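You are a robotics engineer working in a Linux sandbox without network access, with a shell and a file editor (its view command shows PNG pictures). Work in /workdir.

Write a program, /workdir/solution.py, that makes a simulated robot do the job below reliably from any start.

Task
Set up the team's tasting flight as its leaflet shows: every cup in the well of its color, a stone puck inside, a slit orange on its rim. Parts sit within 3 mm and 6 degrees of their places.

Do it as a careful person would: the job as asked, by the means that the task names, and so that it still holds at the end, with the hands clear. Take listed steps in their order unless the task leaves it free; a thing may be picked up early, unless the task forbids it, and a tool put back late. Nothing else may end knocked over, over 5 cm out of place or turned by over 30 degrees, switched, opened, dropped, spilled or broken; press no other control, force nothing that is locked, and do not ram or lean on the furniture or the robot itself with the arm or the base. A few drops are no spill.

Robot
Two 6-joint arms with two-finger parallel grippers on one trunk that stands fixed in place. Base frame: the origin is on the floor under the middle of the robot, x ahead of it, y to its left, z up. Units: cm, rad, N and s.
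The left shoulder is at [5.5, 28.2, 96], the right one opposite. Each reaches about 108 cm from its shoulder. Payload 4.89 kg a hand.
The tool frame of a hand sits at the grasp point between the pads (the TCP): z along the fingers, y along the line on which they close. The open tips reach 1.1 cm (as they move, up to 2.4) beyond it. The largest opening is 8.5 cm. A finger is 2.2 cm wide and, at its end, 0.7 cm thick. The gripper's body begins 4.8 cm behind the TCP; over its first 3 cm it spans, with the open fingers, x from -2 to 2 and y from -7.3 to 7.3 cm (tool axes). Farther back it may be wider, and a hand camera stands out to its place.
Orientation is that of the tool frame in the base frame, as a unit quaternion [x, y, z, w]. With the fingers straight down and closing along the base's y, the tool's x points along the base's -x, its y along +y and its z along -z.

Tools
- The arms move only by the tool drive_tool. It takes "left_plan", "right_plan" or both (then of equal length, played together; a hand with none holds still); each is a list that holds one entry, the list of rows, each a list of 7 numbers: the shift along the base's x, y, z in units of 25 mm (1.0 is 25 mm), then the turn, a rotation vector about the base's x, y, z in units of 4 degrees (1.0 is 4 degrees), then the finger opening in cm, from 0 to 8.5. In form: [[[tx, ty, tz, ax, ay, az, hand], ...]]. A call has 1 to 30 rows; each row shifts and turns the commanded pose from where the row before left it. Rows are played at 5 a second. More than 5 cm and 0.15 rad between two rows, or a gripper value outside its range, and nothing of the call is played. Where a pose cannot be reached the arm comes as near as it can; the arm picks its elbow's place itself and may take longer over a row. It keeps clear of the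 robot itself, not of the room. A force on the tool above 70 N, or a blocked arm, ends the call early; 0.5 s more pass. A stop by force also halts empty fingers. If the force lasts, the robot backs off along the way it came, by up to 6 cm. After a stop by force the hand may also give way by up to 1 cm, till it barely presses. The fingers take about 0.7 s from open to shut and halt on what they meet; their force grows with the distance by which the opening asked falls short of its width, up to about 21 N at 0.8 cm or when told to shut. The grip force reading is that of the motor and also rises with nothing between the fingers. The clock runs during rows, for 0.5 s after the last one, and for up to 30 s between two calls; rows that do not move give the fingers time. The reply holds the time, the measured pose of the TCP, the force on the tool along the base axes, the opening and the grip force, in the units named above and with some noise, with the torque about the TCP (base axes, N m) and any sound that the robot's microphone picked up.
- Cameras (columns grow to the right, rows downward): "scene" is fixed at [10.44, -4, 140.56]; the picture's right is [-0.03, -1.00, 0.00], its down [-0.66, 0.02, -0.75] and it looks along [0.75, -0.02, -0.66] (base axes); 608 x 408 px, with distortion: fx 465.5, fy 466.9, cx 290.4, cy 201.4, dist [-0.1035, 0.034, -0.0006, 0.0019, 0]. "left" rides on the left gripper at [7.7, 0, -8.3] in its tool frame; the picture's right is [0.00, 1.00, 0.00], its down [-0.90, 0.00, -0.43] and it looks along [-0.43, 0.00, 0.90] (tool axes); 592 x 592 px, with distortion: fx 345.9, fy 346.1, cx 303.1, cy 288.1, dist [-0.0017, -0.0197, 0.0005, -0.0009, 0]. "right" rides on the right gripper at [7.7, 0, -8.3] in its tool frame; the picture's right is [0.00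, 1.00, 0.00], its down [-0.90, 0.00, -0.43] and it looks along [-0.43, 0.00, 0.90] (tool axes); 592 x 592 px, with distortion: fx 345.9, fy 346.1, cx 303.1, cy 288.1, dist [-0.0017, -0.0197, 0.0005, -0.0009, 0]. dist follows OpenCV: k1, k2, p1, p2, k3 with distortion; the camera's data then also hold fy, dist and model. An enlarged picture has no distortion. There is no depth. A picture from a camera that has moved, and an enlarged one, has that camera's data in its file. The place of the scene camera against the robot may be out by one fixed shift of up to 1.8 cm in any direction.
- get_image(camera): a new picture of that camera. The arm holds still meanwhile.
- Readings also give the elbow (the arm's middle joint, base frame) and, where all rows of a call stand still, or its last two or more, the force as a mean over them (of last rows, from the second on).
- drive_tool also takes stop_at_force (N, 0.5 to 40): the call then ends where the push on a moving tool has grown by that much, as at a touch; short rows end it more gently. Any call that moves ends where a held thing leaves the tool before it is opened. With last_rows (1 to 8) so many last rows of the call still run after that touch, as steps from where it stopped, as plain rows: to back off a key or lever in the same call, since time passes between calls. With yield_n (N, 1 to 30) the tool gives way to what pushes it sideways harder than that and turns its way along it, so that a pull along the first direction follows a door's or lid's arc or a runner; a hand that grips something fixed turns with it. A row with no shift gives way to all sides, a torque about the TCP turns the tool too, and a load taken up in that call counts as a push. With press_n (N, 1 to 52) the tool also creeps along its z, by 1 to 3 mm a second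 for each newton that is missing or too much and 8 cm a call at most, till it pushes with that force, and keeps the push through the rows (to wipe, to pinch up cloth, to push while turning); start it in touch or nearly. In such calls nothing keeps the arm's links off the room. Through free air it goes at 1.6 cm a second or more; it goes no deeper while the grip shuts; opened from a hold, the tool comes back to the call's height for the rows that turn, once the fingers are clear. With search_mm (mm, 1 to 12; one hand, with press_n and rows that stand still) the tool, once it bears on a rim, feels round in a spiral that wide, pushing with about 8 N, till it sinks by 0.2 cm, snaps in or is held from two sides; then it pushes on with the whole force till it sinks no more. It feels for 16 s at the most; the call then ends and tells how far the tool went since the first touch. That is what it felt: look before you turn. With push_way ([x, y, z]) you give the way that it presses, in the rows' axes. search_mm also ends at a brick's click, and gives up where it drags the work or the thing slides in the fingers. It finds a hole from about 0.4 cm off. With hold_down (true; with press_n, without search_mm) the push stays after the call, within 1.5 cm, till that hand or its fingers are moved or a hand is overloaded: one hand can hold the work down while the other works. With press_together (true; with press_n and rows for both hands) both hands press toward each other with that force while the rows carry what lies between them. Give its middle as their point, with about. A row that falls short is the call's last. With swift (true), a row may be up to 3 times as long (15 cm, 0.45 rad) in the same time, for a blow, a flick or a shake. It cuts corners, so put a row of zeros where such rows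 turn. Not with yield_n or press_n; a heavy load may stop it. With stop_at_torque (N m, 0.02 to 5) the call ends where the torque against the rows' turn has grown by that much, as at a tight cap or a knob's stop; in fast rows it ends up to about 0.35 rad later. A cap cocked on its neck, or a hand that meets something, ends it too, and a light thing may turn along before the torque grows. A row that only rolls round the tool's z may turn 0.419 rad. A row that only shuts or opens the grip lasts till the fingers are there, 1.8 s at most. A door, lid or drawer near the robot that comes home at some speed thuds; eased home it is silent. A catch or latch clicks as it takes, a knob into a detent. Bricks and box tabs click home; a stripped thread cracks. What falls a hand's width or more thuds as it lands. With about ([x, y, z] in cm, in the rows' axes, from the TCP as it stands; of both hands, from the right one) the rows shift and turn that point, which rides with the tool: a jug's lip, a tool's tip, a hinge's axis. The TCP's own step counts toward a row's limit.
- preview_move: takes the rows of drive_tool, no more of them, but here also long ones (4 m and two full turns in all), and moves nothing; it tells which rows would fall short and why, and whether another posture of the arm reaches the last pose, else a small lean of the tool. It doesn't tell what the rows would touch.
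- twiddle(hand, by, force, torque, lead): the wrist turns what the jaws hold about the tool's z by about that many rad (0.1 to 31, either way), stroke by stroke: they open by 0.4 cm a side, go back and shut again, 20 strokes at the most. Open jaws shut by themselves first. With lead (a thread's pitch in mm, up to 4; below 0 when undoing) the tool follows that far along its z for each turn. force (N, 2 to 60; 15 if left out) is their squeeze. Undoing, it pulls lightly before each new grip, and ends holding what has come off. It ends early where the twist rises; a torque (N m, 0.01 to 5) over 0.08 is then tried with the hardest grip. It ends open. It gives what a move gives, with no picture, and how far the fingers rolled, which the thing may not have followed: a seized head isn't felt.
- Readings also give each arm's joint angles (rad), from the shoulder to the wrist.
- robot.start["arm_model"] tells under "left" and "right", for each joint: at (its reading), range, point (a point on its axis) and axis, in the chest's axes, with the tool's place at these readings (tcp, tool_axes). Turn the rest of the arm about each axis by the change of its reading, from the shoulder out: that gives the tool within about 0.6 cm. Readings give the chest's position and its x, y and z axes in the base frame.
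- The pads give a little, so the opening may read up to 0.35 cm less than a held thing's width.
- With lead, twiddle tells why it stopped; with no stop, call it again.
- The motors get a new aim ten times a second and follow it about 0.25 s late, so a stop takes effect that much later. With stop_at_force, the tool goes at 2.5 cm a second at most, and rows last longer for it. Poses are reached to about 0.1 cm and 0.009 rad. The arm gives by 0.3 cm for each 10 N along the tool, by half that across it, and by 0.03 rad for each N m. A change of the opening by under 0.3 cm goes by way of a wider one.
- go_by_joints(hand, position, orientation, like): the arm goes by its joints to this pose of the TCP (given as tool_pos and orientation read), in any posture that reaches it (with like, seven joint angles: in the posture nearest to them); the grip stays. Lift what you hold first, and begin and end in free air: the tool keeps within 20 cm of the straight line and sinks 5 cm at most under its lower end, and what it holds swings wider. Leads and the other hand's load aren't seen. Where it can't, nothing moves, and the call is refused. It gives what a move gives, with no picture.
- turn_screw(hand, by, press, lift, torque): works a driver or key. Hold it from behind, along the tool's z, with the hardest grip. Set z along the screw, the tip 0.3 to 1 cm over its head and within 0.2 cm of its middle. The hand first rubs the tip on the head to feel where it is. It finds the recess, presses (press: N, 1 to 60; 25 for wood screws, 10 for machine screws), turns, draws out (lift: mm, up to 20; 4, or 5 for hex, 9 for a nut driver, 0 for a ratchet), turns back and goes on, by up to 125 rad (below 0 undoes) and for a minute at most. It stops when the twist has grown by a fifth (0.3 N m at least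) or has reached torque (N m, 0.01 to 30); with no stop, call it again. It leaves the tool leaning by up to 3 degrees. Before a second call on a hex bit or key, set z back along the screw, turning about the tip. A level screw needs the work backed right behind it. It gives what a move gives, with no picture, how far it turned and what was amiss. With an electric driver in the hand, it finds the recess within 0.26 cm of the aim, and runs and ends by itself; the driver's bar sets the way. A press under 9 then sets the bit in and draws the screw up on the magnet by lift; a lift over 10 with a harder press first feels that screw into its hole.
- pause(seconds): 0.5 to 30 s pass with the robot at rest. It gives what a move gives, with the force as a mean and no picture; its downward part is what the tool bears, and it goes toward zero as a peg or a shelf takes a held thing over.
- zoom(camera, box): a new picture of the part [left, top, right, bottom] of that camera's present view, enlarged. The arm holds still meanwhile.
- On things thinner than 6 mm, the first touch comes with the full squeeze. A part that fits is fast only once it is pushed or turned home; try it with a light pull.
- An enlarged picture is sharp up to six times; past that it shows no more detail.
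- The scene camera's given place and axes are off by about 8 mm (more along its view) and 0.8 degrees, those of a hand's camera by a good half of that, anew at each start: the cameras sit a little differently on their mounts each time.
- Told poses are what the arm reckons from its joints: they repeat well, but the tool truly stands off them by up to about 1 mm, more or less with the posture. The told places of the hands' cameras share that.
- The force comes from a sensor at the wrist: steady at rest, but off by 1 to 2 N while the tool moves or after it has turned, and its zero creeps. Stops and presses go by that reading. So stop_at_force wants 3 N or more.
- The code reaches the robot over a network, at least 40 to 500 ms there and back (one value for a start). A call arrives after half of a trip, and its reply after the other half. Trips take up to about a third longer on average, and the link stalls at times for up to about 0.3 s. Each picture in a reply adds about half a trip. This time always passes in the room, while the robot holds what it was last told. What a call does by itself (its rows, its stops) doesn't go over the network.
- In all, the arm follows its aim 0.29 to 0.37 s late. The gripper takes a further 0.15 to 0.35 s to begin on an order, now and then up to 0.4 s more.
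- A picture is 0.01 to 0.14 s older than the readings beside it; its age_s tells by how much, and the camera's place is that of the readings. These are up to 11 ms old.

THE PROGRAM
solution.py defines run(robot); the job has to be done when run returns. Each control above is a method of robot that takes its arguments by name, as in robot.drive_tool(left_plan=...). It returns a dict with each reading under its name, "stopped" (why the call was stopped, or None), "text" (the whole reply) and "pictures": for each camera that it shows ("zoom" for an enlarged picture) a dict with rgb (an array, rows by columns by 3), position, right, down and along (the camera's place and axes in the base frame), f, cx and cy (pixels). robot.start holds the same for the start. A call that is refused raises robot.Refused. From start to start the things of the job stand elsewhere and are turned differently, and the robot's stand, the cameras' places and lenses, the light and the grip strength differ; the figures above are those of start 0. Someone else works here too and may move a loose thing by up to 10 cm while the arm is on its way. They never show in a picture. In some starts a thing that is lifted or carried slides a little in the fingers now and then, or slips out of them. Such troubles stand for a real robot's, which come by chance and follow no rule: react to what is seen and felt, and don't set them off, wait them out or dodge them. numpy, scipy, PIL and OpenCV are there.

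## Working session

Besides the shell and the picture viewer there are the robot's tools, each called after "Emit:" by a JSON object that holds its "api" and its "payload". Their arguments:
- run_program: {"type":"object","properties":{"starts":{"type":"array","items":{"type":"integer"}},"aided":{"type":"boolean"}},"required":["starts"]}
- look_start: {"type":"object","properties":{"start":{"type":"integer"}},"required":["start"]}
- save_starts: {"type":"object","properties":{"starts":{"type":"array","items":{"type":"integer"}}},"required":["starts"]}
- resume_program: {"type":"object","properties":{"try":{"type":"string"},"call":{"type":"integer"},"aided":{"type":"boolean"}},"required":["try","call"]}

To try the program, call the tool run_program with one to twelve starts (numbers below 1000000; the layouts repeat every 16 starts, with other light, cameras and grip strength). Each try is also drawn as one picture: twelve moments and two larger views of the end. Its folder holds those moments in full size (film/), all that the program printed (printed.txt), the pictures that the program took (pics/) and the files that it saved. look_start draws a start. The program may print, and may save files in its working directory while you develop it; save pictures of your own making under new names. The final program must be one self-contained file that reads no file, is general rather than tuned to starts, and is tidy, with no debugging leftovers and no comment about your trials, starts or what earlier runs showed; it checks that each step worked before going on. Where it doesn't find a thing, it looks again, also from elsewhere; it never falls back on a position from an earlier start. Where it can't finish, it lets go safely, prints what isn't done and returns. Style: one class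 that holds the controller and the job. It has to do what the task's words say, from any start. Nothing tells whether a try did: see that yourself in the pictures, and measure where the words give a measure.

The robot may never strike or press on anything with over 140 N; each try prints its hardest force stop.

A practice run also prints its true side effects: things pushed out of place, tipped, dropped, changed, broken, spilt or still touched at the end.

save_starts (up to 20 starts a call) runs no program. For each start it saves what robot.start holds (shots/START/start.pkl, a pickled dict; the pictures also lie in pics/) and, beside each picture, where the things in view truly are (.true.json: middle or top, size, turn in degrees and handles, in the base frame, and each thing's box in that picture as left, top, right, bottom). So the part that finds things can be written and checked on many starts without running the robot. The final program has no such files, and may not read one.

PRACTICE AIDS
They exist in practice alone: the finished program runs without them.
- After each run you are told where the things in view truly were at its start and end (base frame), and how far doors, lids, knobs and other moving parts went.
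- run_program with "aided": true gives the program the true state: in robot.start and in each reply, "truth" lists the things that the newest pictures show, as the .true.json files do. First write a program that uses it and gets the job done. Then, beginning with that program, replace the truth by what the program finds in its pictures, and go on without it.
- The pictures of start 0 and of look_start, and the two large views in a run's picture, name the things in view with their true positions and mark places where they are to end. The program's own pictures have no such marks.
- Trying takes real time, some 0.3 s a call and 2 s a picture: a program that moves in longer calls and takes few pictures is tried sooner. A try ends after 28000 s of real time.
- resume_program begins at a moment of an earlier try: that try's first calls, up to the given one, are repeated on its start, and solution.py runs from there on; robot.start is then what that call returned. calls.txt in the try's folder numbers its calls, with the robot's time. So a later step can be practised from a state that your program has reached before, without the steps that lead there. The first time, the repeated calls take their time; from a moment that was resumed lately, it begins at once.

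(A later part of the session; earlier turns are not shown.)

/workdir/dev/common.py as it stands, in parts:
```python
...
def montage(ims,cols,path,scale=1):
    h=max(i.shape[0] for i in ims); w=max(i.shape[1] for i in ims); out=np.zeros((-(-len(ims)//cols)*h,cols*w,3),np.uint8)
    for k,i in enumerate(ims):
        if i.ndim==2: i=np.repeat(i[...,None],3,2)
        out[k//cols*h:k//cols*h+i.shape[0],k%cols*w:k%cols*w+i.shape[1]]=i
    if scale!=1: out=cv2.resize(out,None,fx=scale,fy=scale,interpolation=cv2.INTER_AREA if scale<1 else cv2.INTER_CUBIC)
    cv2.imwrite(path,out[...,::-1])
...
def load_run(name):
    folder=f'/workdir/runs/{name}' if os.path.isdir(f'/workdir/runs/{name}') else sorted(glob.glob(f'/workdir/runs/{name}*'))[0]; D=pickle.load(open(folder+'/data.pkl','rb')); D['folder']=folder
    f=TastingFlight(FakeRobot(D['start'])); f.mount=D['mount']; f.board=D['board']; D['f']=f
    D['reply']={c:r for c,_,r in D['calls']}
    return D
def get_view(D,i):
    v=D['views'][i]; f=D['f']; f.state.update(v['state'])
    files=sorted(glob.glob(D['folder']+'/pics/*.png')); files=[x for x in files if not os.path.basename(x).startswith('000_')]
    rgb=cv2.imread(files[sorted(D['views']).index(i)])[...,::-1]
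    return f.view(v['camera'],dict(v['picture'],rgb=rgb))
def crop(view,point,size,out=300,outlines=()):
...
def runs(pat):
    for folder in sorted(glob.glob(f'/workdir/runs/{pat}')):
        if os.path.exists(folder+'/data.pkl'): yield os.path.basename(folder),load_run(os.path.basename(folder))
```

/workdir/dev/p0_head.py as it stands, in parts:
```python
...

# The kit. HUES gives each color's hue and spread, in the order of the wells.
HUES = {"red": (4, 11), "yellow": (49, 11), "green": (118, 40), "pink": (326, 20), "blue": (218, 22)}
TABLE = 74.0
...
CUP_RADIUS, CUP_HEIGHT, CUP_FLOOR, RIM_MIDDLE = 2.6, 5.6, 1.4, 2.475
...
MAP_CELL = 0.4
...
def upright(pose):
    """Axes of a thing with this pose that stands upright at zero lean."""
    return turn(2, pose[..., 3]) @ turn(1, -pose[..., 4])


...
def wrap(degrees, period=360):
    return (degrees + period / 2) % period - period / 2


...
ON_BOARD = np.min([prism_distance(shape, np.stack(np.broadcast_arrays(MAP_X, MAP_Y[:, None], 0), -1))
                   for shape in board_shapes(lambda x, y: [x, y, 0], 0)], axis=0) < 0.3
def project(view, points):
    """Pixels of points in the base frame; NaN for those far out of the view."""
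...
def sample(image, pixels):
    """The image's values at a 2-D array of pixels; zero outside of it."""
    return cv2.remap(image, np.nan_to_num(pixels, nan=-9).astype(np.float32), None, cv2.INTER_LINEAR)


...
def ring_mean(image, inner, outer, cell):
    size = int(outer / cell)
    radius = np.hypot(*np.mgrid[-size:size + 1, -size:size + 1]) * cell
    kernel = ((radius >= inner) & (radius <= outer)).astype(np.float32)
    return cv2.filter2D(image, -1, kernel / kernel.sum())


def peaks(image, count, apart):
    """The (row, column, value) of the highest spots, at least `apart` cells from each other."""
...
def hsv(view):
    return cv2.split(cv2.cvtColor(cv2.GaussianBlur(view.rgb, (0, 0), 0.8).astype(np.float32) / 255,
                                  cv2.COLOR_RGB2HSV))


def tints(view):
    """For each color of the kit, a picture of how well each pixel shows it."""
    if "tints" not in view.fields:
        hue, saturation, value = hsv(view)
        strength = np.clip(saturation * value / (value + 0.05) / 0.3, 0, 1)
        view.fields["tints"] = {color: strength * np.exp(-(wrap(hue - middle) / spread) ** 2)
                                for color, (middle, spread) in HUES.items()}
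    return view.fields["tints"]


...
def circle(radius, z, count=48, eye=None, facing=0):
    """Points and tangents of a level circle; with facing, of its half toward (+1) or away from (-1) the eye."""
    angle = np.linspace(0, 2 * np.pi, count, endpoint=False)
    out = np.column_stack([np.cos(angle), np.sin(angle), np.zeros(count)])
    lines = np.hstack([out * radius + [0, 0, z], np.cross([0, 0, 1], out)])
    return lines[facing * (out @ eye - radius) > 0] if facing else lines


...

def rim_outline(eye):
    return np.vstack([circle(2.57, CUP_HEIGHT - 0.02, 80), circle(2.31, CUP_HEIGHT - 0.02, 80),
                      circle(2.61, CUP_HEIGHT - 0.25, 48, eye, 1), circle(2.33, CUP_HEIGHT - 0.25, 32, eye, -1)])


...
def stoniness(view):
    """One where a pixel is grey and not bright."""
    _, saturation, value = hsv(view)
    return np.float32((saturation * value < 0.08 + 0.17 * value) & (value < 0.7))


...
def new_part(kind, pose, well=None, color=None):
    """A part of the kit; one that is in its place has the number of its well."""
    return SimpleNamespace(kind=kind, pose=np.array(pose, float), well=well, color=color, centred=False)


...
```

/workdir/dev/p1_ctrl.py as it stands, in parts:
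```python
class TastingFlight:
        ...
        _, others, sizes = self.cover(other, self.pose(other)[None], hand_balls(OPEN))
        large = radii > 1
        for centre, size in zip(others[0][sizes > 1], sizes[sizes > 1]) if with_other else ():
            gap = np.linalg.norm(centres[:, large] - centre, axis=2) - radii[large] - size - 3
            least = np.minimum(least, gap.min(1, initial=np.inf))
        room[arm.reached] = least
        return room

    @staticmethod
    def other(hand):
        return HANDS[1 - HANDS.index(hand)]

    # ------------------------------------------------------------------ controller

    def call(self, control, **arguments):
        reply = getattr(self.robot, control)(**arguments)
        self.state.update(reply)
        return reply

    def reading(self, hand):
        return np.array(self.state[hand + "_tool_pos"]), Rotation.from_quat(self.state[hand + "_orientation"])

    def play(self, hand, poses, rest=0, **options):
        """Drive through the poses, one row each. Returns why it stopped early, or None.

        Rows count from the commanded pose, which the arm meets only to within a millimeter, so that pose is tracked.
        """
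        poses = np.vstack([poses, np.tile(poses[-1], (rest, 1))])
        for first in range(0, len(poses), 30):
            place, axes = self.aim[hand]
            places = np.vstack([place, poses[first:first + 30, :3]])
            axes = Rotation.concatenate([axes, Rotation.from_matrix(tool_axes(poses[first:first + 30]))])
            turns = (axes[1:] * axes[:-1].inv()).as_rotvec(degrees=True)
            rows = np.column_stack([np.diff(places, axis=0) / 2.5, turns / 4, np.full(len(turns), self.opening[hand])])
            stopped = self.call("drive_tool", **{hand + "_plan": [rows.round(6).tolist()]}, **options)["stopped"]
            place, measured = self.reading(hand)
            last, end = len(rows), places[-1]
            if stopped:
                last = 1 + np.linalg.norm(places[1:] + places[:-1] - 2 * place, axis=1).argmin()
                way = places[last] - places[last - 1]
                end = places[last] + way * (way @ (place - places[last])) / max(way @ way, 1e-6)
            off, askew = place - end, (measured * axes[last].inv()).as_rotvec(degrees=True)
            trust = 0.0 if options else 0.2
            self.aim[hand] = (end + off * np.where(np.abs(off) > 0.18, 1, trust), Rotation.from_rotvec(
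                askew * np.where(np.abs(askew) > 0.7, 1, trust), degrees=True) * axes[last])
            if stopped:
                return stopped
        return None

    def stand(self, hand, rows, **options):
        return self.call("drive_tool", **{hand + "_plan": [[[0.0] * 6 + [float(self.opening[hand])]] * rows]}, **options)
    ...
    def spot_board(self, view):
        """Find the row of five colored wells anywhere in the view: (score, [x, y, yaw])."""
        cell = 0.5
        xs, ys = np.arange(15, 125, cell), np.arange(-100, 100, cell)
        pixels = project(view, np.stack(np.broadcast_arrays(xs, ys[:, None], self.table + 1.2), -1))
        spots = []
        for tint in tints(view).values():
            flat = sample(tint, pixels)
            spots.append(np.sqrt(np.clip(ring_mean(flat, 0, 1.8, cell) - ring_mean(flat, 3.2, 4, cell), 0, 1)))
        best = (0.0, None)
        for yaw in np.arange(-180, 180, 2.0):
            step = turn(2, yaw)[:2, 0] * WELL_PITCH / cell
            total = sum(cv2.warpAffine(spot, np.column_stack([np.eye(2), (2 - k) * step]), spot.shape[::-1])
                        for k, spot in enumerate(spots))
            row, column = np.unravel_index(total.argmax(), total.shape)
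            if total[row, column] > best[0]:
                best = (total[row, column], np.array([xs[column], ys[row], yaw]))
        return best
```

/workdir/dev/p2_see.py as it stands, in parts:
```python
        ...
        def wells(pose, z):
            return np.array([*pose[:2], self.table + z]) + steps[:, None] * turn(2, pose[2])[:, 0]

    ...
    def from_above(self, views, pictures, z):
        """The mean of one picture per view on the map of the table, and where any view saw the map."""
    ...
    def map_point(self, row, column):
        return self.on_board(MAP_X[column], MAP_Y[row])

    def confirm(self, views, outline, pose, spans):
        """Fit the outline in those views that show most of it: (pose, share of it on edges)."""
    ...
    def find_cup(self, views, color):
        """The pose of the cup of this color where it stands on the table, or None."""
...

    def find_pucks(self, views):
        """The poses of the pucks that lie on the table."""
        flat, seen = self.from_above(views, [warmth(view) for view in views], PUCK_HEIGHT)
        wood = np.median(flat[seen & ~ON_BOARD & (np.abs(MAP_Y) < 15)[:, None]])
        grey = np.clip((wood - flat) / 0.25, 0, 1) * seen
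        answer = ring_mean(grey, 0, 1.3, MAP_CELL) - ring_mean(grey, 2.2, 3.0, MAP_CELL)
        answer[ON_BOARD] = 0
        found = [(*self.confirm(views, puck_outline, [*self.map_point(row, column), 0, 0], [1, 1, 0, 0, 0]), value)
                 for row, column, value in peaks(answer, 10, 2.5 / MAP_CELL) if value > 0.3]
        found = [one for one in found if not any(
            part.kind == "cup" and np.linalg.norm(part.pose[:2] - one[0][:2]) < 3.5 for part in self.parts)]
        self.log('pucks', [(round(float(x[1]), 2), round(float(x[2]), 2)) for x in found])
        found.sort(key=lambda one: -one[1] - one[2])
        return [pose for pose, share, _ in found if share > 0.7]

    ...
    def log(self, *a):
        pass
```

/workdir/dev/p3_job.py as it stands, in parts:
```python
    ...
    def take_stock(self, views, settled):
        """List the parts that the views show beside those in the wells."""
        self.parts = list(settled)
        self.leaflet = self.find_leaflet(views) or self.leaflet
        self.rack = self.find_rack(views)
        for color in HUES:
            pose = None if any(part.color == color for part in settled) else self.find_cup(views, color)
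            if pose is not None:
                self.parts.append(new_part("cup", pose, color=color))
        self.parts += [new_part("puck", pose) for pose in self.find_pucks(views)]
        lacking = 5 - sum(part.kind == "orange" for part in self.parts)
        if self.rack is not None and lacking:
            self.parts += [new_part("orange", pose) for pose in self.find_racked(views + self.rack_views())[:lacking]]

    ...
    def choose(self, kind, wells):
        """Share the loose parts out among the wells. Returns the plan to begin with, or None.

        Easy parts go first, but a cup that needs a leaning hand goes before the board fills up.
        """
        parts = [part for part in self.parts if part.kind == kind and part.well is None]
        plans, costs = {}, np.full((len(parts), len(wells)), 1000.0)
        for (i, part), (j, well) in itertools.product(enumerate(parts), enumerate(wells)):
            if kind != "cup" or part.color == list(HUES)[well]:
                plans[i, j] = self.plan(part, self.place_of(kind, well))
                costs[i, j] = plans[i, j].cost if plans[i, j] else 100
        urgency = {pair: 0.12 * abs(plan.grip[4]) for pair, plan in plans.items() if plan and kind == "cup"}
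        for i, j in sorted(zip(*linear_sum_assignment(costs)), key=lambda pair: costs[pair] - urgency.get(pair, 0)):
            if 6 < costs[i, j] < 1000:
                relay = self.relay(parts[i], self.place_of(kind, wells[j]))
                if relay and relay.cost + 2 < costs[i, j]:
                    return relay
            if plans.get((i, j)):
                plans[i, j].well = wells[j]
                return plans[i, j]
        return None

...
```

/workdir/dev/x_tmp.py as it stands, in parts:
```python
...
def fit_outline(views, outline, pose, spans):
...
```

```bash
cd /workdir; cp -r dev /tmp/dev_ctx5_start; python3 - <<'E'
import re
def sub(path,a,b):
    s=open(path).read(); assert s.count(a)==1,(path,a,s.count(a)); open(path,'w').write(s.replace(a,b))
sub('dev/p0_head.py','''# The kit. HUES gives each color's hue and spread, in the order of the wells.
HUES = {"red": (4, 11), "yellow": (49, 11), "green": (118, 40), "pink": (326, 20), "blue": (218, 22)}''',
'''# The kit. HUES gives the middle and half the range of each color's hue, in the order of the wells.
HUES = {"red": (5, 4), "yellow": (49, 4), "green": (118, 30), "pink": (320, 28), "blue": (218, 14)}''')
sub('dev/p0_head.py','''        view.fields["tints"] = {color: strength * np.exp(-(wrap(hue - middle) / spread) ** 2)
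                                for color, (middle, spread) in HUES.items()}''',
'''        view.fields["tints"] = [strength * np.exp(-(np.maximum(np.abs(wrap(hue - middle)) - half, 0) / 8) ** 2)
                                for middle, half in HUES.values()]''')
sub('dev/p1_ctrl.py','for tint in tints(view).values():','for tint in tints(view):')
s=open('dev/p2_see.py').read()
a=s.index('    @staticmethod\n    def cup_color'); b=s.index('    def find_pucks')
s=s[:a]+'''    @staticmethod
    def color_votes(views, pose):
        """How strongly the views show each color on the floor of a cup with this pose."""
        floor = np.vstack([circle(radius, CUP_FLOOR) for radius in (0.7, 1.4, 2.0)])[:, :3]
        votes, seen = np.zeros(len(HUES)), 1.0
        for view in views:
            pixels = project(view, pose[:3] + floor @ upright(pose).T)[None]
            clear = sample(view.clear, pixels)
            votes, seen = votes + [(sample(tint, pixels) * clear).sum() for tint in tints(view)], seen + clear.sum()
        return votes / seen

    def find_cups(self, views, colors):
        """The cups of these colors that stand on the table.

        Light shifts all hues alike, so the colors are shared out among the cups and not read one by one.
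        """
        poses, scores = [], np.zeros((0, len(colors)))
        for color in colors:
            flat, _ = self.from_above(views, [tints(view)[color] for view in views], CUP_FLOOR)
            answer = ring_mean(flat, 0, 2.4, MAP_CELL) - 0.5 * ring_mean(flat, 3.4, 4.4, MAP_CELL)
            answer[ON_BOARD] = 0
            for row, column, value in peaks(answer, 4, 4 / MAP_CELL):
                spot = self.map_point(row, column)
                if value < 0.08 or any(np.linalg.norm(pose[:3] - spot) < 4 for pose in poses):
                    continue
                pose, share = self.confirm(views, cup_outline, [*spot, 0, 0], [2, 2, 0, 0, 0])
                self.log('cup', color, round(float(value), 2), round(float(share), 2))
                if share > 0.6:
                    votes = self.color_votes(views, pose)
                    poses, scores = poses + [pose], np.vstack([scores, share * votes[colors] / votes.max()])
        self.log('colors', scores.round(2).tolist())
        return [new_part("cup", poses[i], color=colors[j])
                for i, j in zip(*linear_sum_assignment(-scores)) if scores[i, j] > 0.25]

'''+s[b:]
open('dev/p2_see.py','w').write(s)
sub('dev/p3_job.py','''        for color in HUES:
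            pose = None if any(part.color == color for part in settled) else self.find_cup(views, color)
            if pose is not None:
                self.parts.append(new_part("cup", pose, color=color))
''','''        self.parts += self.find_cups(views, [color for color in range(5) if all(one.color != color for one in settled)])
''')
sub('dev/p3_job.py','if kind != "cup" or part.color == list(HUES)[well]:','if kind != "cup" or part.color == well:')
sub('dev/p0_head.py','''"""A part of the kit; one that is in its place has the number of its well."""''','''"""A part of the kit; one that is in its place has the number of its well. Colors are numbered like the wells."""''')
E
cat > dev/t44.py <<'E'
from common import *
import time
for name,D in runs(sys.argv[1]):
    f=D['f']; ids=[c for c in sorted(D['views']) if D['views'][c]['camera']!='zoom'][:11]
    if len(ids)<11 or not D['truth']: continue
    T={t['name']:t for c in ids[::-1] for t in D['truth'].get(c,[])}
    V=[get_view(D,c) for c in ids]; L=[]; f.log=lambda *a:L.append(a)
    cups=f.find_cups(V,list(range(5)))
    err=[np.linalg.norm(c.pose[:2]-T[list(HUES)[c.color]+' tasting cup']['centre'][:2]) for c in cups]
    S=np.array(L[-1][1]); 
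    second=np.sort(S,1)[:,-2]
    print(name,len(cups),'err',round(max(err),2),'n',len(S),'best',S.max(1),'2nd',second.max(),'val',min(a[2] for a in L[:-1] if a[3]>.6),'rej',max([a[3] for a in L[:-1] if a[3]<=.6],default=0),'spot',round(f.spot_board(V[0])[0],2))
E
python3 dev/t44.py '02[01]*'
```

```text
020_start48 5 err 0.11 n 5 best [0.9  0.98 0.9  0.91 0.96] 2nd 0.16 val 0.17 rej 0.29 spot 4.82
020_start49 5 err 0.12 n 5 best [0.91 0.89 0.9  0.95 0.97] 2nd 0.01 val 0.15 rej 0.34 spot 4.74
020_start51 5 err 0.19 n 5 best [0.94 0.89 0.9  0.95 0.96] 2nd 0.05 val 0.7 rej 0.37 spot 4.56
020_start52 5 err 0.1 n 5 best [0.94 0.95 0.92 0.95 0.92] 2nd 0.01 val 0.08 rej 0.32 spot 4.18
020_start53 5 err 0.4 n 5 best [0.93 0.75 0.93 0.9  0.9 ] 2nd 0.12 val 0.13 rej 0.23 spot 3.92
020_start54 5 err 0.1 n 5 best [0.92 0.94 0.91 0.95 0.94] 2nd 0.13 val 0.22 rej 0.31 spot 3.94
020_start55 5 err 0.16 n 5 best [0.93 0.93 0.87 0.95 0.92] 2nd 0.03 val 0.62 rej 0.31 spot 4.68
020_start56 5 err 0.05 n 5 best [0.92 0.95 0.96 0.93 0.95] 2nd 0.14 val 0.11 rej 0.32 spot 4.87
020_start57 5 err 0.14 n 5 best [0.93 0.9  0.85 0.9  0.94] 2nd 0.03 val 0.09 rej 0.28 spot 4.7
020_start58 5 err 0.31 n 5 best [0.93 0.86 0.98 0.93 0.95] 2nd 0.16 val 0.12 rej 0.17 spot 4.02
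020_start59 5 err 0.07 n 5 best [0.92 0.93 0.9  0.96 0.94] 2nd 0.13 val 0.78 rej 0.36 spot 4.16
020_start63 5 err 0.6 n 5 best [0.88 0.6  0.9  0.91 0.9 ] 2nd 0.08 val 0.4 rej 0.6 spot 4.85
021_start61 5 err 0.13 n 5 best [0.96 0.93 0.93 0.96 0.96] 2nd 0.01 val 0.12 rej 0.31 spot 4.83
021_start64 5 err 0.08 n 5 best [0.94 0.91 0.9  0.94 0.95] 2nd 0.15 val 0.78 rej 0.29 spot 4.88
021_start66 5 err 0.07 n 5 best [0.93 0.94 0.92 0.92 0.93] 2nd 0.43 val 0.34 rej 0.25 spot 4.88
021_start68 5 err 0.15 n 5 best [0.93 0.91 0.9  0.93 0.9 ] 2nd 0.02 val 0.74 rej 0.29 spot 4.87
021_start69 5 err 0.07 n 5 best [0.94 0.92 0.92 0.84 0.91] 2nd 0.04 val 0.63 rej 0.17 spot 4.02
021_start70 5 err 0.15 n 5 best [0.89 0.91 0.92 0.91 0.95] 2nd 0.07 val 0.15 rej 0.22 spot 4.92
021_start74 5 err 0.13 n 5 best [0.93 0.94 0.94 0.91 0.95] 2nd 0.08 val 0.12 rej 0.4 spot 4.85
021_start75 5 err 0.24 n 5 best [0.9  0.92 0.89 0.94 0.91] 2nd 0.03 val 0.83 rej 0.4 spot 4.3
021_start79 5 err 0.69 n 5 best [0.84 0.66 0.87 0.9  0.94] 2nd 0.09 val 0.22 rej 0.2 spot 4.15
```

```bash
cd /workdir; python3 - <<'E'
s=open('dev/p2_see.py').read()
a=s.index('        poses, scores = [], np.zeros'); b=s.index("        self.log('colors'")
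s=s[:a]+'''        answer = np.zeros(ON_BOARD.shape)
        for color in colors:
            flat, _ = self.from_above(views, [tints(view)[color] for view in views], CUP_FLOOR)
            answer = np.maximum(answer, ring_mean(flat, 0, 2.4, MAP_CELL) - 0.5 * ring_mean(flat, 3.4, 4.4, MAP_CELL))
        poses, scores = [], np.zeros((0, len(colors)))
        for row, column, value in peaks(answer * ~ON_BOARD, len(colors) + 7, 4 / MAP_CELL):
            if value < 0.08:
                break
            pose, share = self.confirm(views, cup_outline, [*self.map_point(row, column), 0, 0], [2, 2, 0, 0, 0])
            self.log('cup', round(float(value), 2), round(float(share), 2))
            if share > 0.6 and all(np.linalg.norm(pose - other) > 4 for other in poses):
                votes = self.color_votes(views, pose)
                poses, scores = poses + [pose], np.vstack([scores, share * votes[colors] / votes.max()])
'''+s[b:]
open('dev/p2_see.py','w').write(s)
E
sed -i "s/min(a\[2\] for a in L\[:-1\] if a\[3\]>.6)/min(a[1] for a in L[:-1] if a[2]>.6)/; s/max(\[a\[3\] for a in L\[:-1\] if a\[3\]<=.6\]/max([a[2] for a in L[:-1] if a[2]<=.6]/" dev/t44.py; python3 dev/t44.py '02[01]*'; python3 dev/t44.py '01[27]*'
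```

```text
020_start48 5 err 0.11 n 5 best [0.9  0.91 0.9  0.96 0.97] 2nd 0.16 val 0.65 rej 0.33 spot 4.82
020_start49 5 err 0.13 n 5 best [0.9  0.94 0.91 0.97 0.95] 2nd 0.01 val 0.48 rej 0.34 spot 4.74
020_start51 5 err 0.19 n 5 best [0.94 0.96 0.89 0.9  0.95] 2nd 0.05 val 0.7 rej 0.31 spot 4.56
020_start52 5 err 0.1 n 5 best [0.94 0.92 0.92 0.92 0.95] 2nd 0.01 val 0.66 rej 0.44 spot 4.18
020_start53 5 err 0.1 n 5 best [0.9  0.93 0.89 0.93 0.9 ] 2nd 0.12 val 0.61 rej 0.39 spot 3.92
020_start54 5 err 0.1 n 5 best [0.94 0.91 0.92 0.95 0.94] 2nd 0.13 val 0.7 rej 0.39 spot 3.94
020_start55 5 err 0.16 n 5 best [0.93 0.95 0.92 0.93 0.87] 2nd 0.03 val 0.62 rej 0.32 spot 4.68
020_start56 5 err 0.12 n 5 best [0.96 0.95 0.93 0.92 0.93] 2nd 0.14 val 0.65 rej 0.32 spot 4.87
020_start57 5 err 0.14 n 5 best [0.93 0.94 0.9  0.9  0.85] 2nd 0.03 val 0.83 rej 0.32 spot 4.7
020_start58 5 err 0.11 n 5 best [0.95 0.98 0.95 0.93 0.93] 2nd 0.16 val 0.45 rej 0.14 spot 4.02
020_start59 5 err 0.07 n 5 best [0.94 0.9  0.96 0.92 0.93] 2nd 0.13 val 0.78 rej 0.3 spot 4.16
020_start63 5 err 0.18 n 5 best [0.94 0.9  0.9  0.88 0.91] 2nd 0.08 val 0.4 rej 0.46 spot 4.85
021_start61 5 err 0.13 n 5 best [0.96 0.96 0.93 0.92 0.96] 2nd 0.01 val 0.82 rej 0.36 spot 4.83
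021_start64 5 err 0.08 n 5 best [0.95 0.91 0.94 0.9  0.94] 2nd 0.15 val 0.78 rej 0.3 spot 4.88
021_start66 5 err 0.07 n 5 best [0.92 0.93 0.92 0.94 0.93] 2nd 0.43 val 0.61 rej 0.44 spot 4.88
021_start68 5 err 0.15 n 5 best [0.9  0.93 0.93 0.91 0.9 ] 2nd 0.02 val 0.74 rej 0.29 spot 4.87
021_start69 5 err 0.07 n 5 best [0.91 0.84 0.92 0.94 0.92] 2nd 0.04 val 0.63 rej 0.16 spot 4.02
021_start70 5 err 0.16 n 5 best [0.95 0.92 0.89 0.92 0.91] 2nd 0.07 val 0.16 rej 0.56 spot 4.92
021_start74 5 err 0.13 n 5 best [0.95 0.94 0.91 0.93 0.94] 2nd 0.08 val 0.8 rej 0.3 spot 4.85
021_start75 5 err 0.24 n 5 best [0.89 0.9  0.92 0.91 0.94] 2nd 0.03 val 0.83 rej 0.29 spot 4.3
021_start79 5 err 0.18 n 5 best [0.95 0.87 0.94 0.84 0.9 ] 2nd 0.09 val 0.32 rej 0.28 spot 4.15
012_start1 5 err 0.13 n 5 best [0.9  0.89 0.88 0.93 0.88] 2nd 0.01 val 0.82 rej 0.32 spot 4.92
012_start10 5 err 0.12 n 5 best [0.95 0.97 0.93 0.93 0.95] 2nd 0.04 val 0.78 rej 0.29 spot 4.58
012_start15 5 err 0.14 n 5 best [0.96 0.9  0.93 0.8  0.87] 2nd 0.07 val 0.42 rej 0.35 spot 4.62
012_start18 5 err 0.13 n 5 best [0.91 0.89 0.95 0.88 0.93] 2nd 0.03 val 0.76 rej 0.28 spot 4.29
012_start21 5 err 0.08 n 5 best [0.93 0.93 0.86 0.95 0.92] 2nd 0.08 val 0.6 rej 0.32 spot 3.99
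012_start22 5 err 0.15 n 5 best [0.95 0.92 0.96 0.94 0.93] 2nd 0.06 val 0.68 rej 0.4 spot 4.94
012_start27 5 err 0.15 n 5 best [0.94 0.92 0.96 0.93 0.95] 2nd 0.04 val 0.81 rej 0.34 spot 4.22
012_start28 5 err 0.11 n 5 best [0.92 0.95 0.92 0.9  0.96] 2nd 0.08 val 0.74 rej 0.36 spot 4.49
012_start3 5 err 0.12 n 5 best [0.95 0.95 0.9  0.96 0.92] 2nd 0.02 val 0.51 rej 0.49 spot 4.91
012_start4 5 err 0.13 n 5 best [0.86 0.88 0.89 0.89 0.9 ] 2nd 0.04 val 0.65 rej 0.31 spot 4.71
012_start7 5 err 0.1 n 5 best [0.94 0.93 0.95 0.94 0.94] 2nd 0.16 val 0.62 rej 0.31 spot 3.78
012_start8 5 err 0.16 n 5 best [0.96 0.95 0.94 0.9  0.95] 2nd 0.17 val 0.59 rej 0.07 spot 4.72
017_start12 5 err 0.1 n 5 best [0.92 0.94 0.88 0.94 0.94] 2nd 0.11 val 0.76 rej 0.23 spot 4.71
017_start14 5 err 0.14 n 5 best [0.89 0.92 0.93 0.95 0.89] 2nd 0.02 val 0.14 rej 0.29 spot 4.75
017_start2 5 err 0.08 n 5 best [0.89 0.91 0.88 0.94 0.95] 2nd 0.02 val 0.8 rej 0.16 spot 4.02
017_start47 5 err 0.11 n 5 best [0.92 0.91 0.92 0.81 0.88] 2nd 0.01 val 0.67 rej 0.29 spot 4.43
```

```bash
cd /workdir; cat > dev/t45.py <<'E'
from common import *
ims=[]
for name in sys.argv[1:]:
    D=load_run(name); f=D['f']; ids=[c for c in sorted(D['views']) if D['views'][c]['camera']!='zoom'][:11]
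    V=[get_view(D,c) for c in ids]; L=[]; f.log=lambda *a:L.append(a)
    cups=f.find_cups(V,list(range(5))); print(name,L)
    print([(c.color,f.color_votes(V,c.pose)) for c in cups])
    c=min(cups,key=lambda c:f.color_votes(V,c.pose).max())
    k=0
    for v in V:
        u=project(v,c.pose[:3]+[0,0,2])
        if np.isfinite(u).all() and 20<u[0]<570 and 20<u[1]<570 and k<6: ims.append(crop(v,c.pose[:3]+[0,0,2],16,200)); k+=1
    while len(ims)%6: ims.append(np.zeros((200,200,3),np.uint8))
montage(ims,6,'/workdir/pics/m45.png')
E
python3 dev/t45.py 021_start70 017_start14 021_start79 020_start63
```

```text
021_start70 [('cup', 0.94, 0.95), ('cup', 0.91, 0.92), ('cup', 0.87, 0.89), ('cup', 0.85, 0.92), ('cup', 0.65, 0.91), ('cup', 0.28, 0.35), ('cup', 0.21, 0.17), ('cup', 0.16, 0.84), ('cup', 0.15, 0.18), ('cup', 0.15, 0.56), ('cup', 0.15, 0.22), ('cup', 0.14, 0.14), ('colors', [[0.0, 0.0, 0.0, 0.0, 0.95], [0.07, 0.0, 0.0, 0.92, 0.0], [0.89, 0.0, 0.0, 0.01, 0.0], [0.0, 0.92, 0.0, 0.0, 0.0], [0.0, 0.0, 0.91, 0.0, 0.0]])]
[(4, array([0.  , 0.  , 0.  , 0.  , 0.98])), (3, array([0.07, 0.  , 0.  , 0.95, 0.  ])), (0, array([0.91, 0.  , 0.  , 0.01, 0.  ])), (1, array([0.  , 0.93, 0.  , 0.  , 0.  ])), (2, array([0.  , 0.  , 0.71, 0.  , 0.  ]))]
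017_start14 [('cup', 0.97, 0.89), ('cup', 0.94, 0.92), ('cup', 0.9, 0.93), ('cup', 0.83, 0.95), ('cup', 0.53, 0.89), ('cup', 0.31, 0.27), ('cup', 0.28, 0.24), ('cup', 0.23, 0.26), ('cup', 0.19, 0.21), ('cup', 0.16, 0.09), ('cup', 0.15, 0.29), ('cup', 0.14, 0.65), ('colors', [[0.0, 0.0, 0.89, 0.0, 0.0], [0.92, 0.0, 0.0, 0.01, 0.0], [0.02, 0.0, 0.0, 0.93, 0.0], [0.0, 0.0, 0.0, 0.0, 0.95], [0.02, 0.89, 0.0, 0.02, 0.0]])]
[(2, array([0., 0., 1., 0., 0.])), (0, array([0.97, 0.  , 0.  , 0.01, 0.  ])), (3, array([0.02, 0.  , 0.  , 0.93, 0.  ])), (4, array([0.  , 0.  , 0.  , 0.  , 0.86])), (1, array([0.01, 0.59, 0.  , 0.01, 0.  ]))]
021_start79 [('cup', 0.92, 0.95), ('cup', 0.9, 0.87), ('cup', 0.85, 0.94), ('cup', 0.81, 0.14), ('cup', 0.59, 0.84), ('cup', 0.35, 0.1), ('cup', 0.32, 0.9), ('cup', 0.3, 0.16), ('cup', 0.29, 0.17), ('cup', 0.26, 0.28), ('cup', 0.26, 0.24), ('cup', 0.25, 0.2), ('colors', [[0.0, 0.0, 0.0, 0.95, 0.0], [0.0, 0.87, 0.01, 0.0, 0.0], [0.0, 0.0, 0.0, 0.0, 0.94], [0.84, 0.0, 0.0, 0.02, 0.01], [0.01, 0.02, 0.9, 0.02, 0.09]])]
[(3, array([0. , 0. , 0. , 0.9, 0. ])), (1, array([0.  , 0.91, 0.01, 0.  , 0.  ])), (4, array([0.  , 0.  , 0.  , 0.  , 0.87])), (0, array([0.5 , 0.  , 0.  , 0.01, 0.01])), (2, array([0.  , 0.  , 0.18, 0.  , 0.02]))]
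020_start63 [('cup', 0.95, 0.94), ('cup', 0.93, 0.9), ('cup', 0.88, 0.9), ('cup', 0.73, 0.19), ('cup', 0.68, 0.88), ('cup', 0.52, 0.46), ('cup', 0.4, 0.91), ('cup', 0.27, 0.24), ('cup', 0.24, 0.22), ('cup', 0.21, 0.22), ('cup', 0.19, 0.36), ('cup', 0.17, 0.26), ('colors', [[0.0, 0.0, 0.0, 0.94, 0.0], [0.0, 0.0, 0.0, 0.0, 0.9], [0.0, 0.9, 0.0, 0.0, 0.0], [0.88, 0.0, 0.0, 0.08, 0.0], [0.03, 0.01, 0.91, 0.01, 0.0]])]
[(3, array([0.  , 0.  , 0.  , 0.96, 0.  ])), (4, array([0.  , 0.  , 0.  , 0.  , 0.93])), (1, array([0.  , 0.94, 0.  , 0.  , 0.  ])), (0, array([0.71, 0.  , 0.  , 0.06, 0.  ])), (2, array([0.01, 0.  , 0.38, 0.  , 0.  ]))]
```

View /workdir/pics/m45.png

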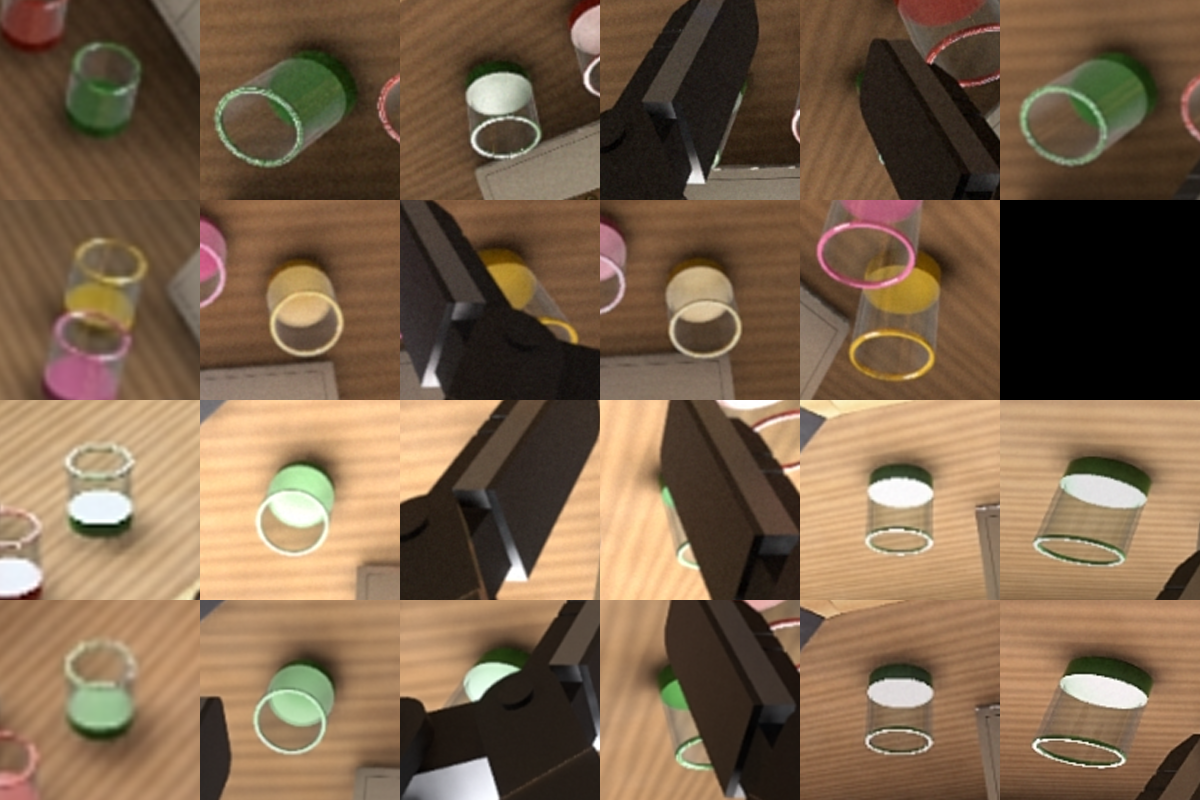

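```bash
cd /workdir; cat > dev/t46.py <<'E'
from common import *
# stoniness and color votes of cups in wells, in every close hand view
rows=[]
for name,D in runs(sys.argv[1]):
    f=D['f']
    for ids,o,guess,spans,res in D['fits']:
        if o!='rim_outline': continue
        c=ids[0]; T=D['truth'].get(c); 
        if not T: continue
        pose=res[0]; cup=[t for t in T if 'cup' in t['name'] and np.linalg.norm(t['centre'][:2]-pose[:2])<1]
        if not cup: continue
        pk=[t for t in T if 'puck' in t['name'] and np.linalg.norm(t['centre'][:2]-pose[:2])<1.3]
        if pk and pk[0]['centre'][2]>78.5: continue
        v=get_view(D,c); mid=pose[:3]+[0,0,CUP_FLOOR]
        if np.linalg.norm(v.position-mid)<15: continue
        inside=np.vstack([circle(0.45*k,1.0,8*k) for k in range(1,5)])[:,:3]
        px=project(v,mid+inside)[None]
        st=sample(stoniness(v),px).mean(); col=list(HUES).index(cup[0]['name'].split()[0]); votes=f.color_votes([v],pose)
        rows.append((name,c,bool(pk),st,col,votes[col],np.delete(votes,col).max(),tuple(spans)))
pickle.dump(rows,open('/tmp/r46.pkl','wb'))
for has in (False,True):
    R=[r for r in rows if r[2]==has]; st=np.array([r[3] for r in R]); print(has,len(R),np.percentile(st,[0,1,5,50,95,99,100]))
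    R.sort(key=lambda r:r[3],reverse=not has); print([(r[0],r[1],round(float(r[3]),2)) for r in R[:8]])
    R.sort(key=lambda r:r[5]/max(r[6],1e-3)); print([(r[0],r[1],r[4],round(float(r[5]),2),round(float(r[6]),2)) for r in R[:8]])
E
python3 dev/t46.py '02[01]*'
```

```text
False 66 [0. 0. 0. 0. 0. 0. 0.]
[('020_start48', 123, 0.0), ('020_start48', 138, 0.0), ('020_start48', 153, 0.0), ('020_start48', 182, 0.0), ('020_start48', 204, 0.0), ('020_start49', 119, 0.0), ('020_start49', 142, 0.0), ('020_start49', 157, 0.0)]
[('020_start51', 142, 0, 0.99, 0.02), ('020_start59', 154, 0, 0.99, 0.01), ('020_start53', 215, 0, 0.99, 0.01), ('020_start58', 168, 0, 0.99, 0.01), ('020_start55', 133, 0, 0.99, 0.01), ('020_start63', 214, 0, 0.99, 0.01), ('021_start75', 106, 0, 0.99, 0.01), ('020_start56', 135, 0, 0.99, 0.01)]
True 214 [0.41 0.42 0.45 0.59 0.65 0.69 0.81]
[('020_start54', 295, 0.41), ('020_start57', 299, 0.41), ('020_start54', 293, 0.42), ('020_start51', 221, 0.42), ('020_start63', 313, 0.43), ('020_start63', 311, 0.43), ('020_start63', 319, 0.44), ('020_start59', 292, 0.44)]
[('020_start54', 193, 3, 0.19, 0.22), ('020_start52', 177, 3, 0.25, 0.23), ('020_start48', 144, 3, 0.28, 0.25), ('020_start49', 286, 3, 0.29, 0.26), ('020_start49', 392, 3, 0.3, 0.26), ('020_start49', 339, 3, 0.3, 0.25), ('020_start53', 275, 2, 0.33, 0.28), ('020_start54', 171, 2, 0.28, 0.2)]
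```

```bash
cd /workdir; python3 - <<'E'
def sub(path,a,b):
    s=open(path).read(); assert s.count(a)==1,(path,a,s.count(a)); open(path,'w').write(s.replace(a,b))
s=open('dev/p2_see.py').read()
a=s.index('    @staticmethod\n    def color_votes'); b=s.index('    def find_cups')
s=s[:a]+'''    @staticmethod
    def color_votes(views, pose):
        """How strongly the views show each color on the foot and the rim of a cup with this pose."""
        rings = np.vstack([circle(*ring) for ring in ((1.8, CUP_FLOOR), (2.1, 0.4), (RIM_MIDDLE, CUP_HEIGHT))])[:, :3]
        votes = np.full(len(HUES), 1e-3)
        for view in views:
            pixels = project(view, pose[:3] + rings @ upright(pose).T)[None]
            weights = sample(view.clear, pixels) * (1 - sample(stoniness(view), pixels))
            votes += [(sample(tint, pixels) * weights).mean() for tint in tints(view)]
        return votes / votes.max()

'''+s[b:]
s=s.replace('''                votes = self.color_votes(views, pose)
                poses, scores = poses + [pose], np.vstack([scores, share * votes[colors] / votes.max()])
''','''                poses, scores = poses + [pose], np.vstack([scores, share * self.color_votes(views, pose)[colors]])
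''')
open('dev/p2_see.py','w').write(s)
E
python3 dev/t46.py '02[01]*';  python3 dev/t44.py '02[01]*' | awk '{print $1,$2,$4,$(NF-6)}' | tr '\n' ';'
```

```text
False 66 [0. 0. 0. 0. 0. 0. 0.]
[('020_start48', 123, 0.0), ('020_start48', 138, 0.0), ('020_start48', 153, 0.0), ('020_start48', 182, 0.0), ('020_start48', 204, 0.0), ('020_start49', 119, 0.0), ('020_start49', 142, 0.0), ('020_start49', 157, 0.0)]
[('020_start48', 138, 3, 1.0, 0.04), ('020_start51', 142, 0, 1.0, 0.02), ('020_start52', 171, 3, 1.0, 0.02), ('020_start54', 187, 3, 1.0, 0.02), ('020_start59', 154, 0, 1.0, 0.02), ('020_start53', 215, 0, 1.0, 0.02), ('020_start55', 133, 0, 1.0, 0.01), ('020_start58', 168, 0, 1.0, 0.01)]
True 214 [0.41 0.42 0.45 0.59 0.65 0.69 0.81]
[('020_start54', 295, 0.41), ('020_start57', 299, 0.41), ('020_start54', 293, 0.42), ('020_start51', 221, 0.42), ('020_start63', 313, 0.43), ('020_start63', 311, 0.43), ('020_start63', 319, 0.44), ('020_start59', 292, 0.44)]
[('020_start54', 193, 3, 1.0, 0.64), ('020_start52', 177, 3, 1.0, 0.31), ('020_start48', 144, 3, 1.0, 0.23), ('020_start49', 339, 3, 1.0, 0.21), ('020_start49', 286, 3, 1.0, 0.21), ('020_start49', 392, 3, 1.0, 0.2), ('020_start48', 310, 3, 1.0, 0.14), ('020_start49', 390, 2, 1.0, 0.1)]
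020_start48 5 0.11 0.43;020_start49 5 0.13 0.22;020_start51 5 0.19 0.07;020_start52 5 0.1 0.08;020_start53 5 0.1 0.09;020_start54 5 0.1 0.39;020_start55 5 0.16 0.06;020_start56 5 0.12 0.1;020_start57 5 0.14 0.1;020_start58 5 0.11 0.11;020_start59 5 0.07 0.09;020_start63 5 0.18 0.14;021_start61 5 0.13 0.11;021_start64 5 0.08 0.12;021_start66 5 0.07 0.66;021_start68 5 0.15 0.02;021_start69 5 0.07 0.12;021_start70 5 0.16 0.1;021_start74 5 0.13 0.12;021_start75 5 0.24 0.12;021_start79 5 0.18 0.53;
```

```bash
cd /workdir; python3 - <<'E'
def sub(path,a,b):
    s=open(path).read(); assert s.count(a)==1,(path,a,s.count(a)); open(path,'w').write(s.replace(a,b))
sub('dev/p2_see.py','''on the foot and the rim of a cup with this pose."""
        rings = np.vstack([circle(*ring) for ring in ((1.8, CUP_FLOOR), (2.1, 0.4), (RIM_MIDDLE, CUP_HEIGHT))])[:, :3]''','''on the foot of a cup with this pose; one for the strongest."""
        rings = np.vstack([circle(1.0, CUP_FLOOR), circle(2.0, CUP_FLOOR), circle(2.0, 0.7)])[:, :3]''')
E
python3 dev/t46.py '02[01]*' | tail -1;  python3 dev/t44.py '02[01]*' | awk '{print $1,$2,$4,$(NF-6)}' | tr '\n' ';'
```

```text
[('020_start54', 193, 3, 1.0, 0.73), ('020_start48', 144, 3, 1.0, 0.31), ('020_start52', 177, 3, 1.0, 0.28), ('020_start49', 339, 3, 1.0, 0.25), ('020_start49', 286, 3, 1.0, 0.25), ('020_start49', 392, 3, 1.0, 0.25), ('020_start59', 160, 0, 1.0, 0.13), ('020_start53', 356, 2, 1.0, 0.09)]
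020_start48 5 0.11 0.2;020_start49 5 0.13 0.02;020_start51 5 0.19 0.05;020_start52 5 0.1 0.01;020_start53 5 0.1 0.12;020_start54 5 0.1 0.18;020_start55 5 0.16 0.03;020_start56 5 0.12 0.12;020_start57 5 0.14 0.03;020_start58 5 0.11 0.15;020_start59 5 0.07 0.13;020_start63 5 0.18 0.07;021_start61 5 0.13 0.01;021_start64 5 0.08 0.14;021_start66 5 0.07 0.47;021_start68 5 0.15 0.02;021_start69 5 0.07 0.06;021_start70 5 0.16 0.06;021_start74 5 0.13 0.08;021_start75 5 0.24 0.03;021_start79 5 0.18 0.06;
```

```bash
cd /workdir; cat > dev/t47.py <<'E'
from common import *
ims=[]
for name,c in (('020_start54',193),('020_start48',144),('020_start52',177),('020_start49',339)):
    D=load_run(name); f=D['f']; v=get_view(D,c)
    pose=[r[4][0] for r in D['fits'] if r[0][0]==c and r[1]=='rim_outline'][0]
    print(f.color_votes([v],pose)); h,s,val=hsv(v)
    px=np.round(project(v,pose[:3]+circle(2.0,CUP_FLOOR,16)[:,:3])).astype(int); print(h[px[:,1],px[:,0]].round(),s[px[:,1],px[:,0]])
    ims.append(crop(v,pose[:3]+[0,0,2],10,280))
montage(ims,4,'/workdir/pics/m47.png')
E
python3 dev/t47.py
```

```text
[0.73 0.   0.   1.   0.  ]
[ 25.  28.  14. 337. 337. 339. 354. 354. 357.   0.  12.   6. 326. 340. 337.   5.] [0.14 0.14 0.17 0.25 0.3  0.17 0.37 0.38 0.37 0.33 0.34 0.36 0.13 0.46 0.35 0.18]
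[0.31 0.   0.   1.   0.  ]
[ 18.  20.  12. 340. 334. 349. 352. 352. 354. 359. 354. 350. 337. 339. 343.  18.] [0.15 0.14 0.14 0.36 0.28 0.41 0.39 0.41 0.4  0.34 0.39 0.41 0.29 0.49 0.39 0.15]
[0.28 0.   0.   1.   0.  ]
[  0.   8. 347. 342. 342. 340. 352. 358.   3.  11.   3. 352. 334. 341. 340. 345.] [0.16 0.16 0.23 0.33 0.42 0.32 0.4  0.37 0.35 0.31 0.34 0.4  0.26 0.46 0.42 0.31]
[0.25 0.   0.   1.   0.  ]
[ 17.  20. 352. 340. 340. 337. 350. 351. 351. 357.   0. 355. 353. 341. 342. 348.] [0.11 0.88 0.18 0.24 0.31 0.31 0.4  0.38 0.4  0.35 0.34 0.36 0.43 0.47 0.4  0.27]
```

View /workdir/pics/m47.png

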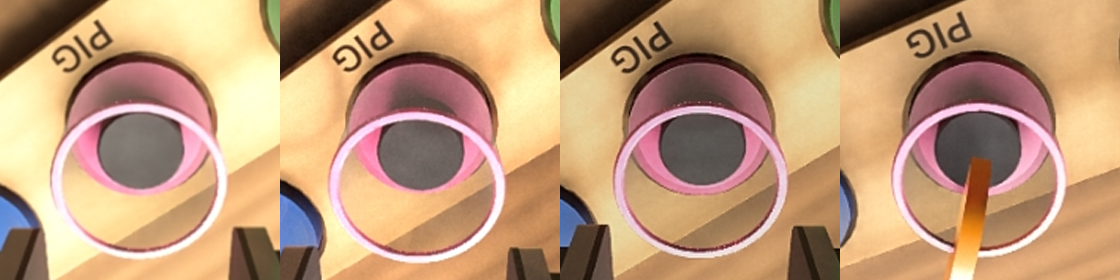

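```bash
cd /workdir; cat > dev/t48.py <<'E'
from common import *
def mk(r1,z1,r2,z2,r3,z3):
    return lambda eye: np.vstack([circle(r1,z1,64,eye,-1),circle(r2,z2,48,eye,1),circle(r3,z3,48,eye,1)])
V={'now':mk(1.48,1.55,1.42,1.6,1.48,.05),'low':mk(1.48,1.45,1.42,1.5,1.48,0.0),'b':mk(1.5,1.5,1.42,1.55,1.5,0.05),'c':mk(1.5,1.45,1.5,1.45,1.5,0.1),'d':mk(1.47,1.5,1.47,1.5,1.47,0.0)}
rows={k:[] for k in V}
for name,D in runs(sys.argv[1]):
    f=D['f']; fits=D['fits']
    for a,b in zip(fits,fits[1:]):
        if a[1]=='rim_outline' and b[1]=='puck_outline' and a[0]==b[0] and b[4][1]>.7:
            c=a[0][0]; T=D['truth'][c]; rim=a[4][0]
            tc=[t for t in T if 'cup' in t['name'] and np.linalg.norm(t['centre'][:2]-rim[:2])<1]; tp=[t for t in T if 'puck' in t['name'] and np.linalg.norm(t['centre'][:2]-rim[:2])<1.3]
            if not tc or not tp or tp[0]['centre'][2]>77.2: continue
            v=get_view(D,c)
            d=rim[:3]+[0,0,3]-v.position; u=d[:2]/np.linalg.norm(d[:2])
            for k,o in V.items():
                puck,share,_=fit_outline([v],o,b[4][0],[.25,.25,0,0,0])
                err=(puck-rim)[:2]-(np.array(tp[0]['centre'])-tc[0]['centre'])[:2]
                rows[k].append((np.degrees(np.arctan2(np.hypot(*d[:2]),-d[2])),err@u,u[0]*err[1]-u[1]*err[0],share))
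print(tp[0])
for k in V:
    R=np.array(rows[k]); print(k)
    for a0,a1 in ((0,8),(8,16),(16,24),(24,50)):
        m=(R[:,0]>=a0)&(R[:,0]<a1); print('  ',a0,a1,m.sum(),R[m,1:].mean(0).round(3).tolist(),R[m,1:].std(0).round(3).tolist())
E
python3 dev/t48.py '020*'
```

```text
{'name': 'chilling stone puck', 'centre': [81.9, 45.1, 77.1], 'size': [3.0, 3.0, 1.6], 'yaw': -111.0, 'tilt': 0, 'foot_top_z': [76.3, 77.9]}
now
   0 8 47 [0.0, 0.009, 0.93] [0.052, 0.05, 0.027]
   8 16 37 [-0.045, -0.004, 0.961] [0.047, 0.045, 0.049]
   16 24 17 [-0.061, -0.023, 0.8] [0.032, 0.036, 0.058]
   24 50 45 [-0.067, -0.008, 0.806] [0.043, 0.047, 0.047]
low
   0 8 47 [0.002, 0.009, 0.929] [0.052, 0.049, 0.028]
   8 16 37 [-0.025, -0.004, 0.962] [0.045, 0.045, 0.049]
   16 24 17 [-0.008, -0.02, 0.815] [0.036, 0.035, 0.057]
   24 50 45 [-0.018, -0.007, 0.805] [0.043, 0.047, 0.049]
b
   0 8 47 [0.001, 0.008, 0.932] [0.053, 0.049, 0.026]
   8 16 37 [-0.039, -0.005, 0.96] [0.048, 0.046, 0.049]
   16 24 17 [-0.052, -0.023, 0.797] [0.031, 0.038, 0.056]
   24 50 45 [-0.056, -0.008, 0.805] [0.044, 0.049, 0.046]
c
   0 8 47 [0.002, 0.008, 0.931] [0.053, 0.05, 0.027]
   8 16 37 [-0.041, -0.007, 0.952] [0.05, 0.046, 0.05]
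   16 24 17 [-0.017, -0.025, 0.822] [0.043, 0.038, 0.072]
   24 50 45 [-0.032, -0.011, 0.792] [0.061, 0.05, 0.055]
d
   0 8 47 [0.001, 0.008, 0.928] [0.052, 0.05, 0.028]
   8 16 37 [-0.031, -0.003, 0.958] [0.046, 0.044, 0.047]
   16 24 17 [-0.023, -0.024, 0.823] [0.042, 0.039, 0.063]
   24 50 45 [-0.025, -0.009, 0.803] [0.054, 0.047, 0.053]
```

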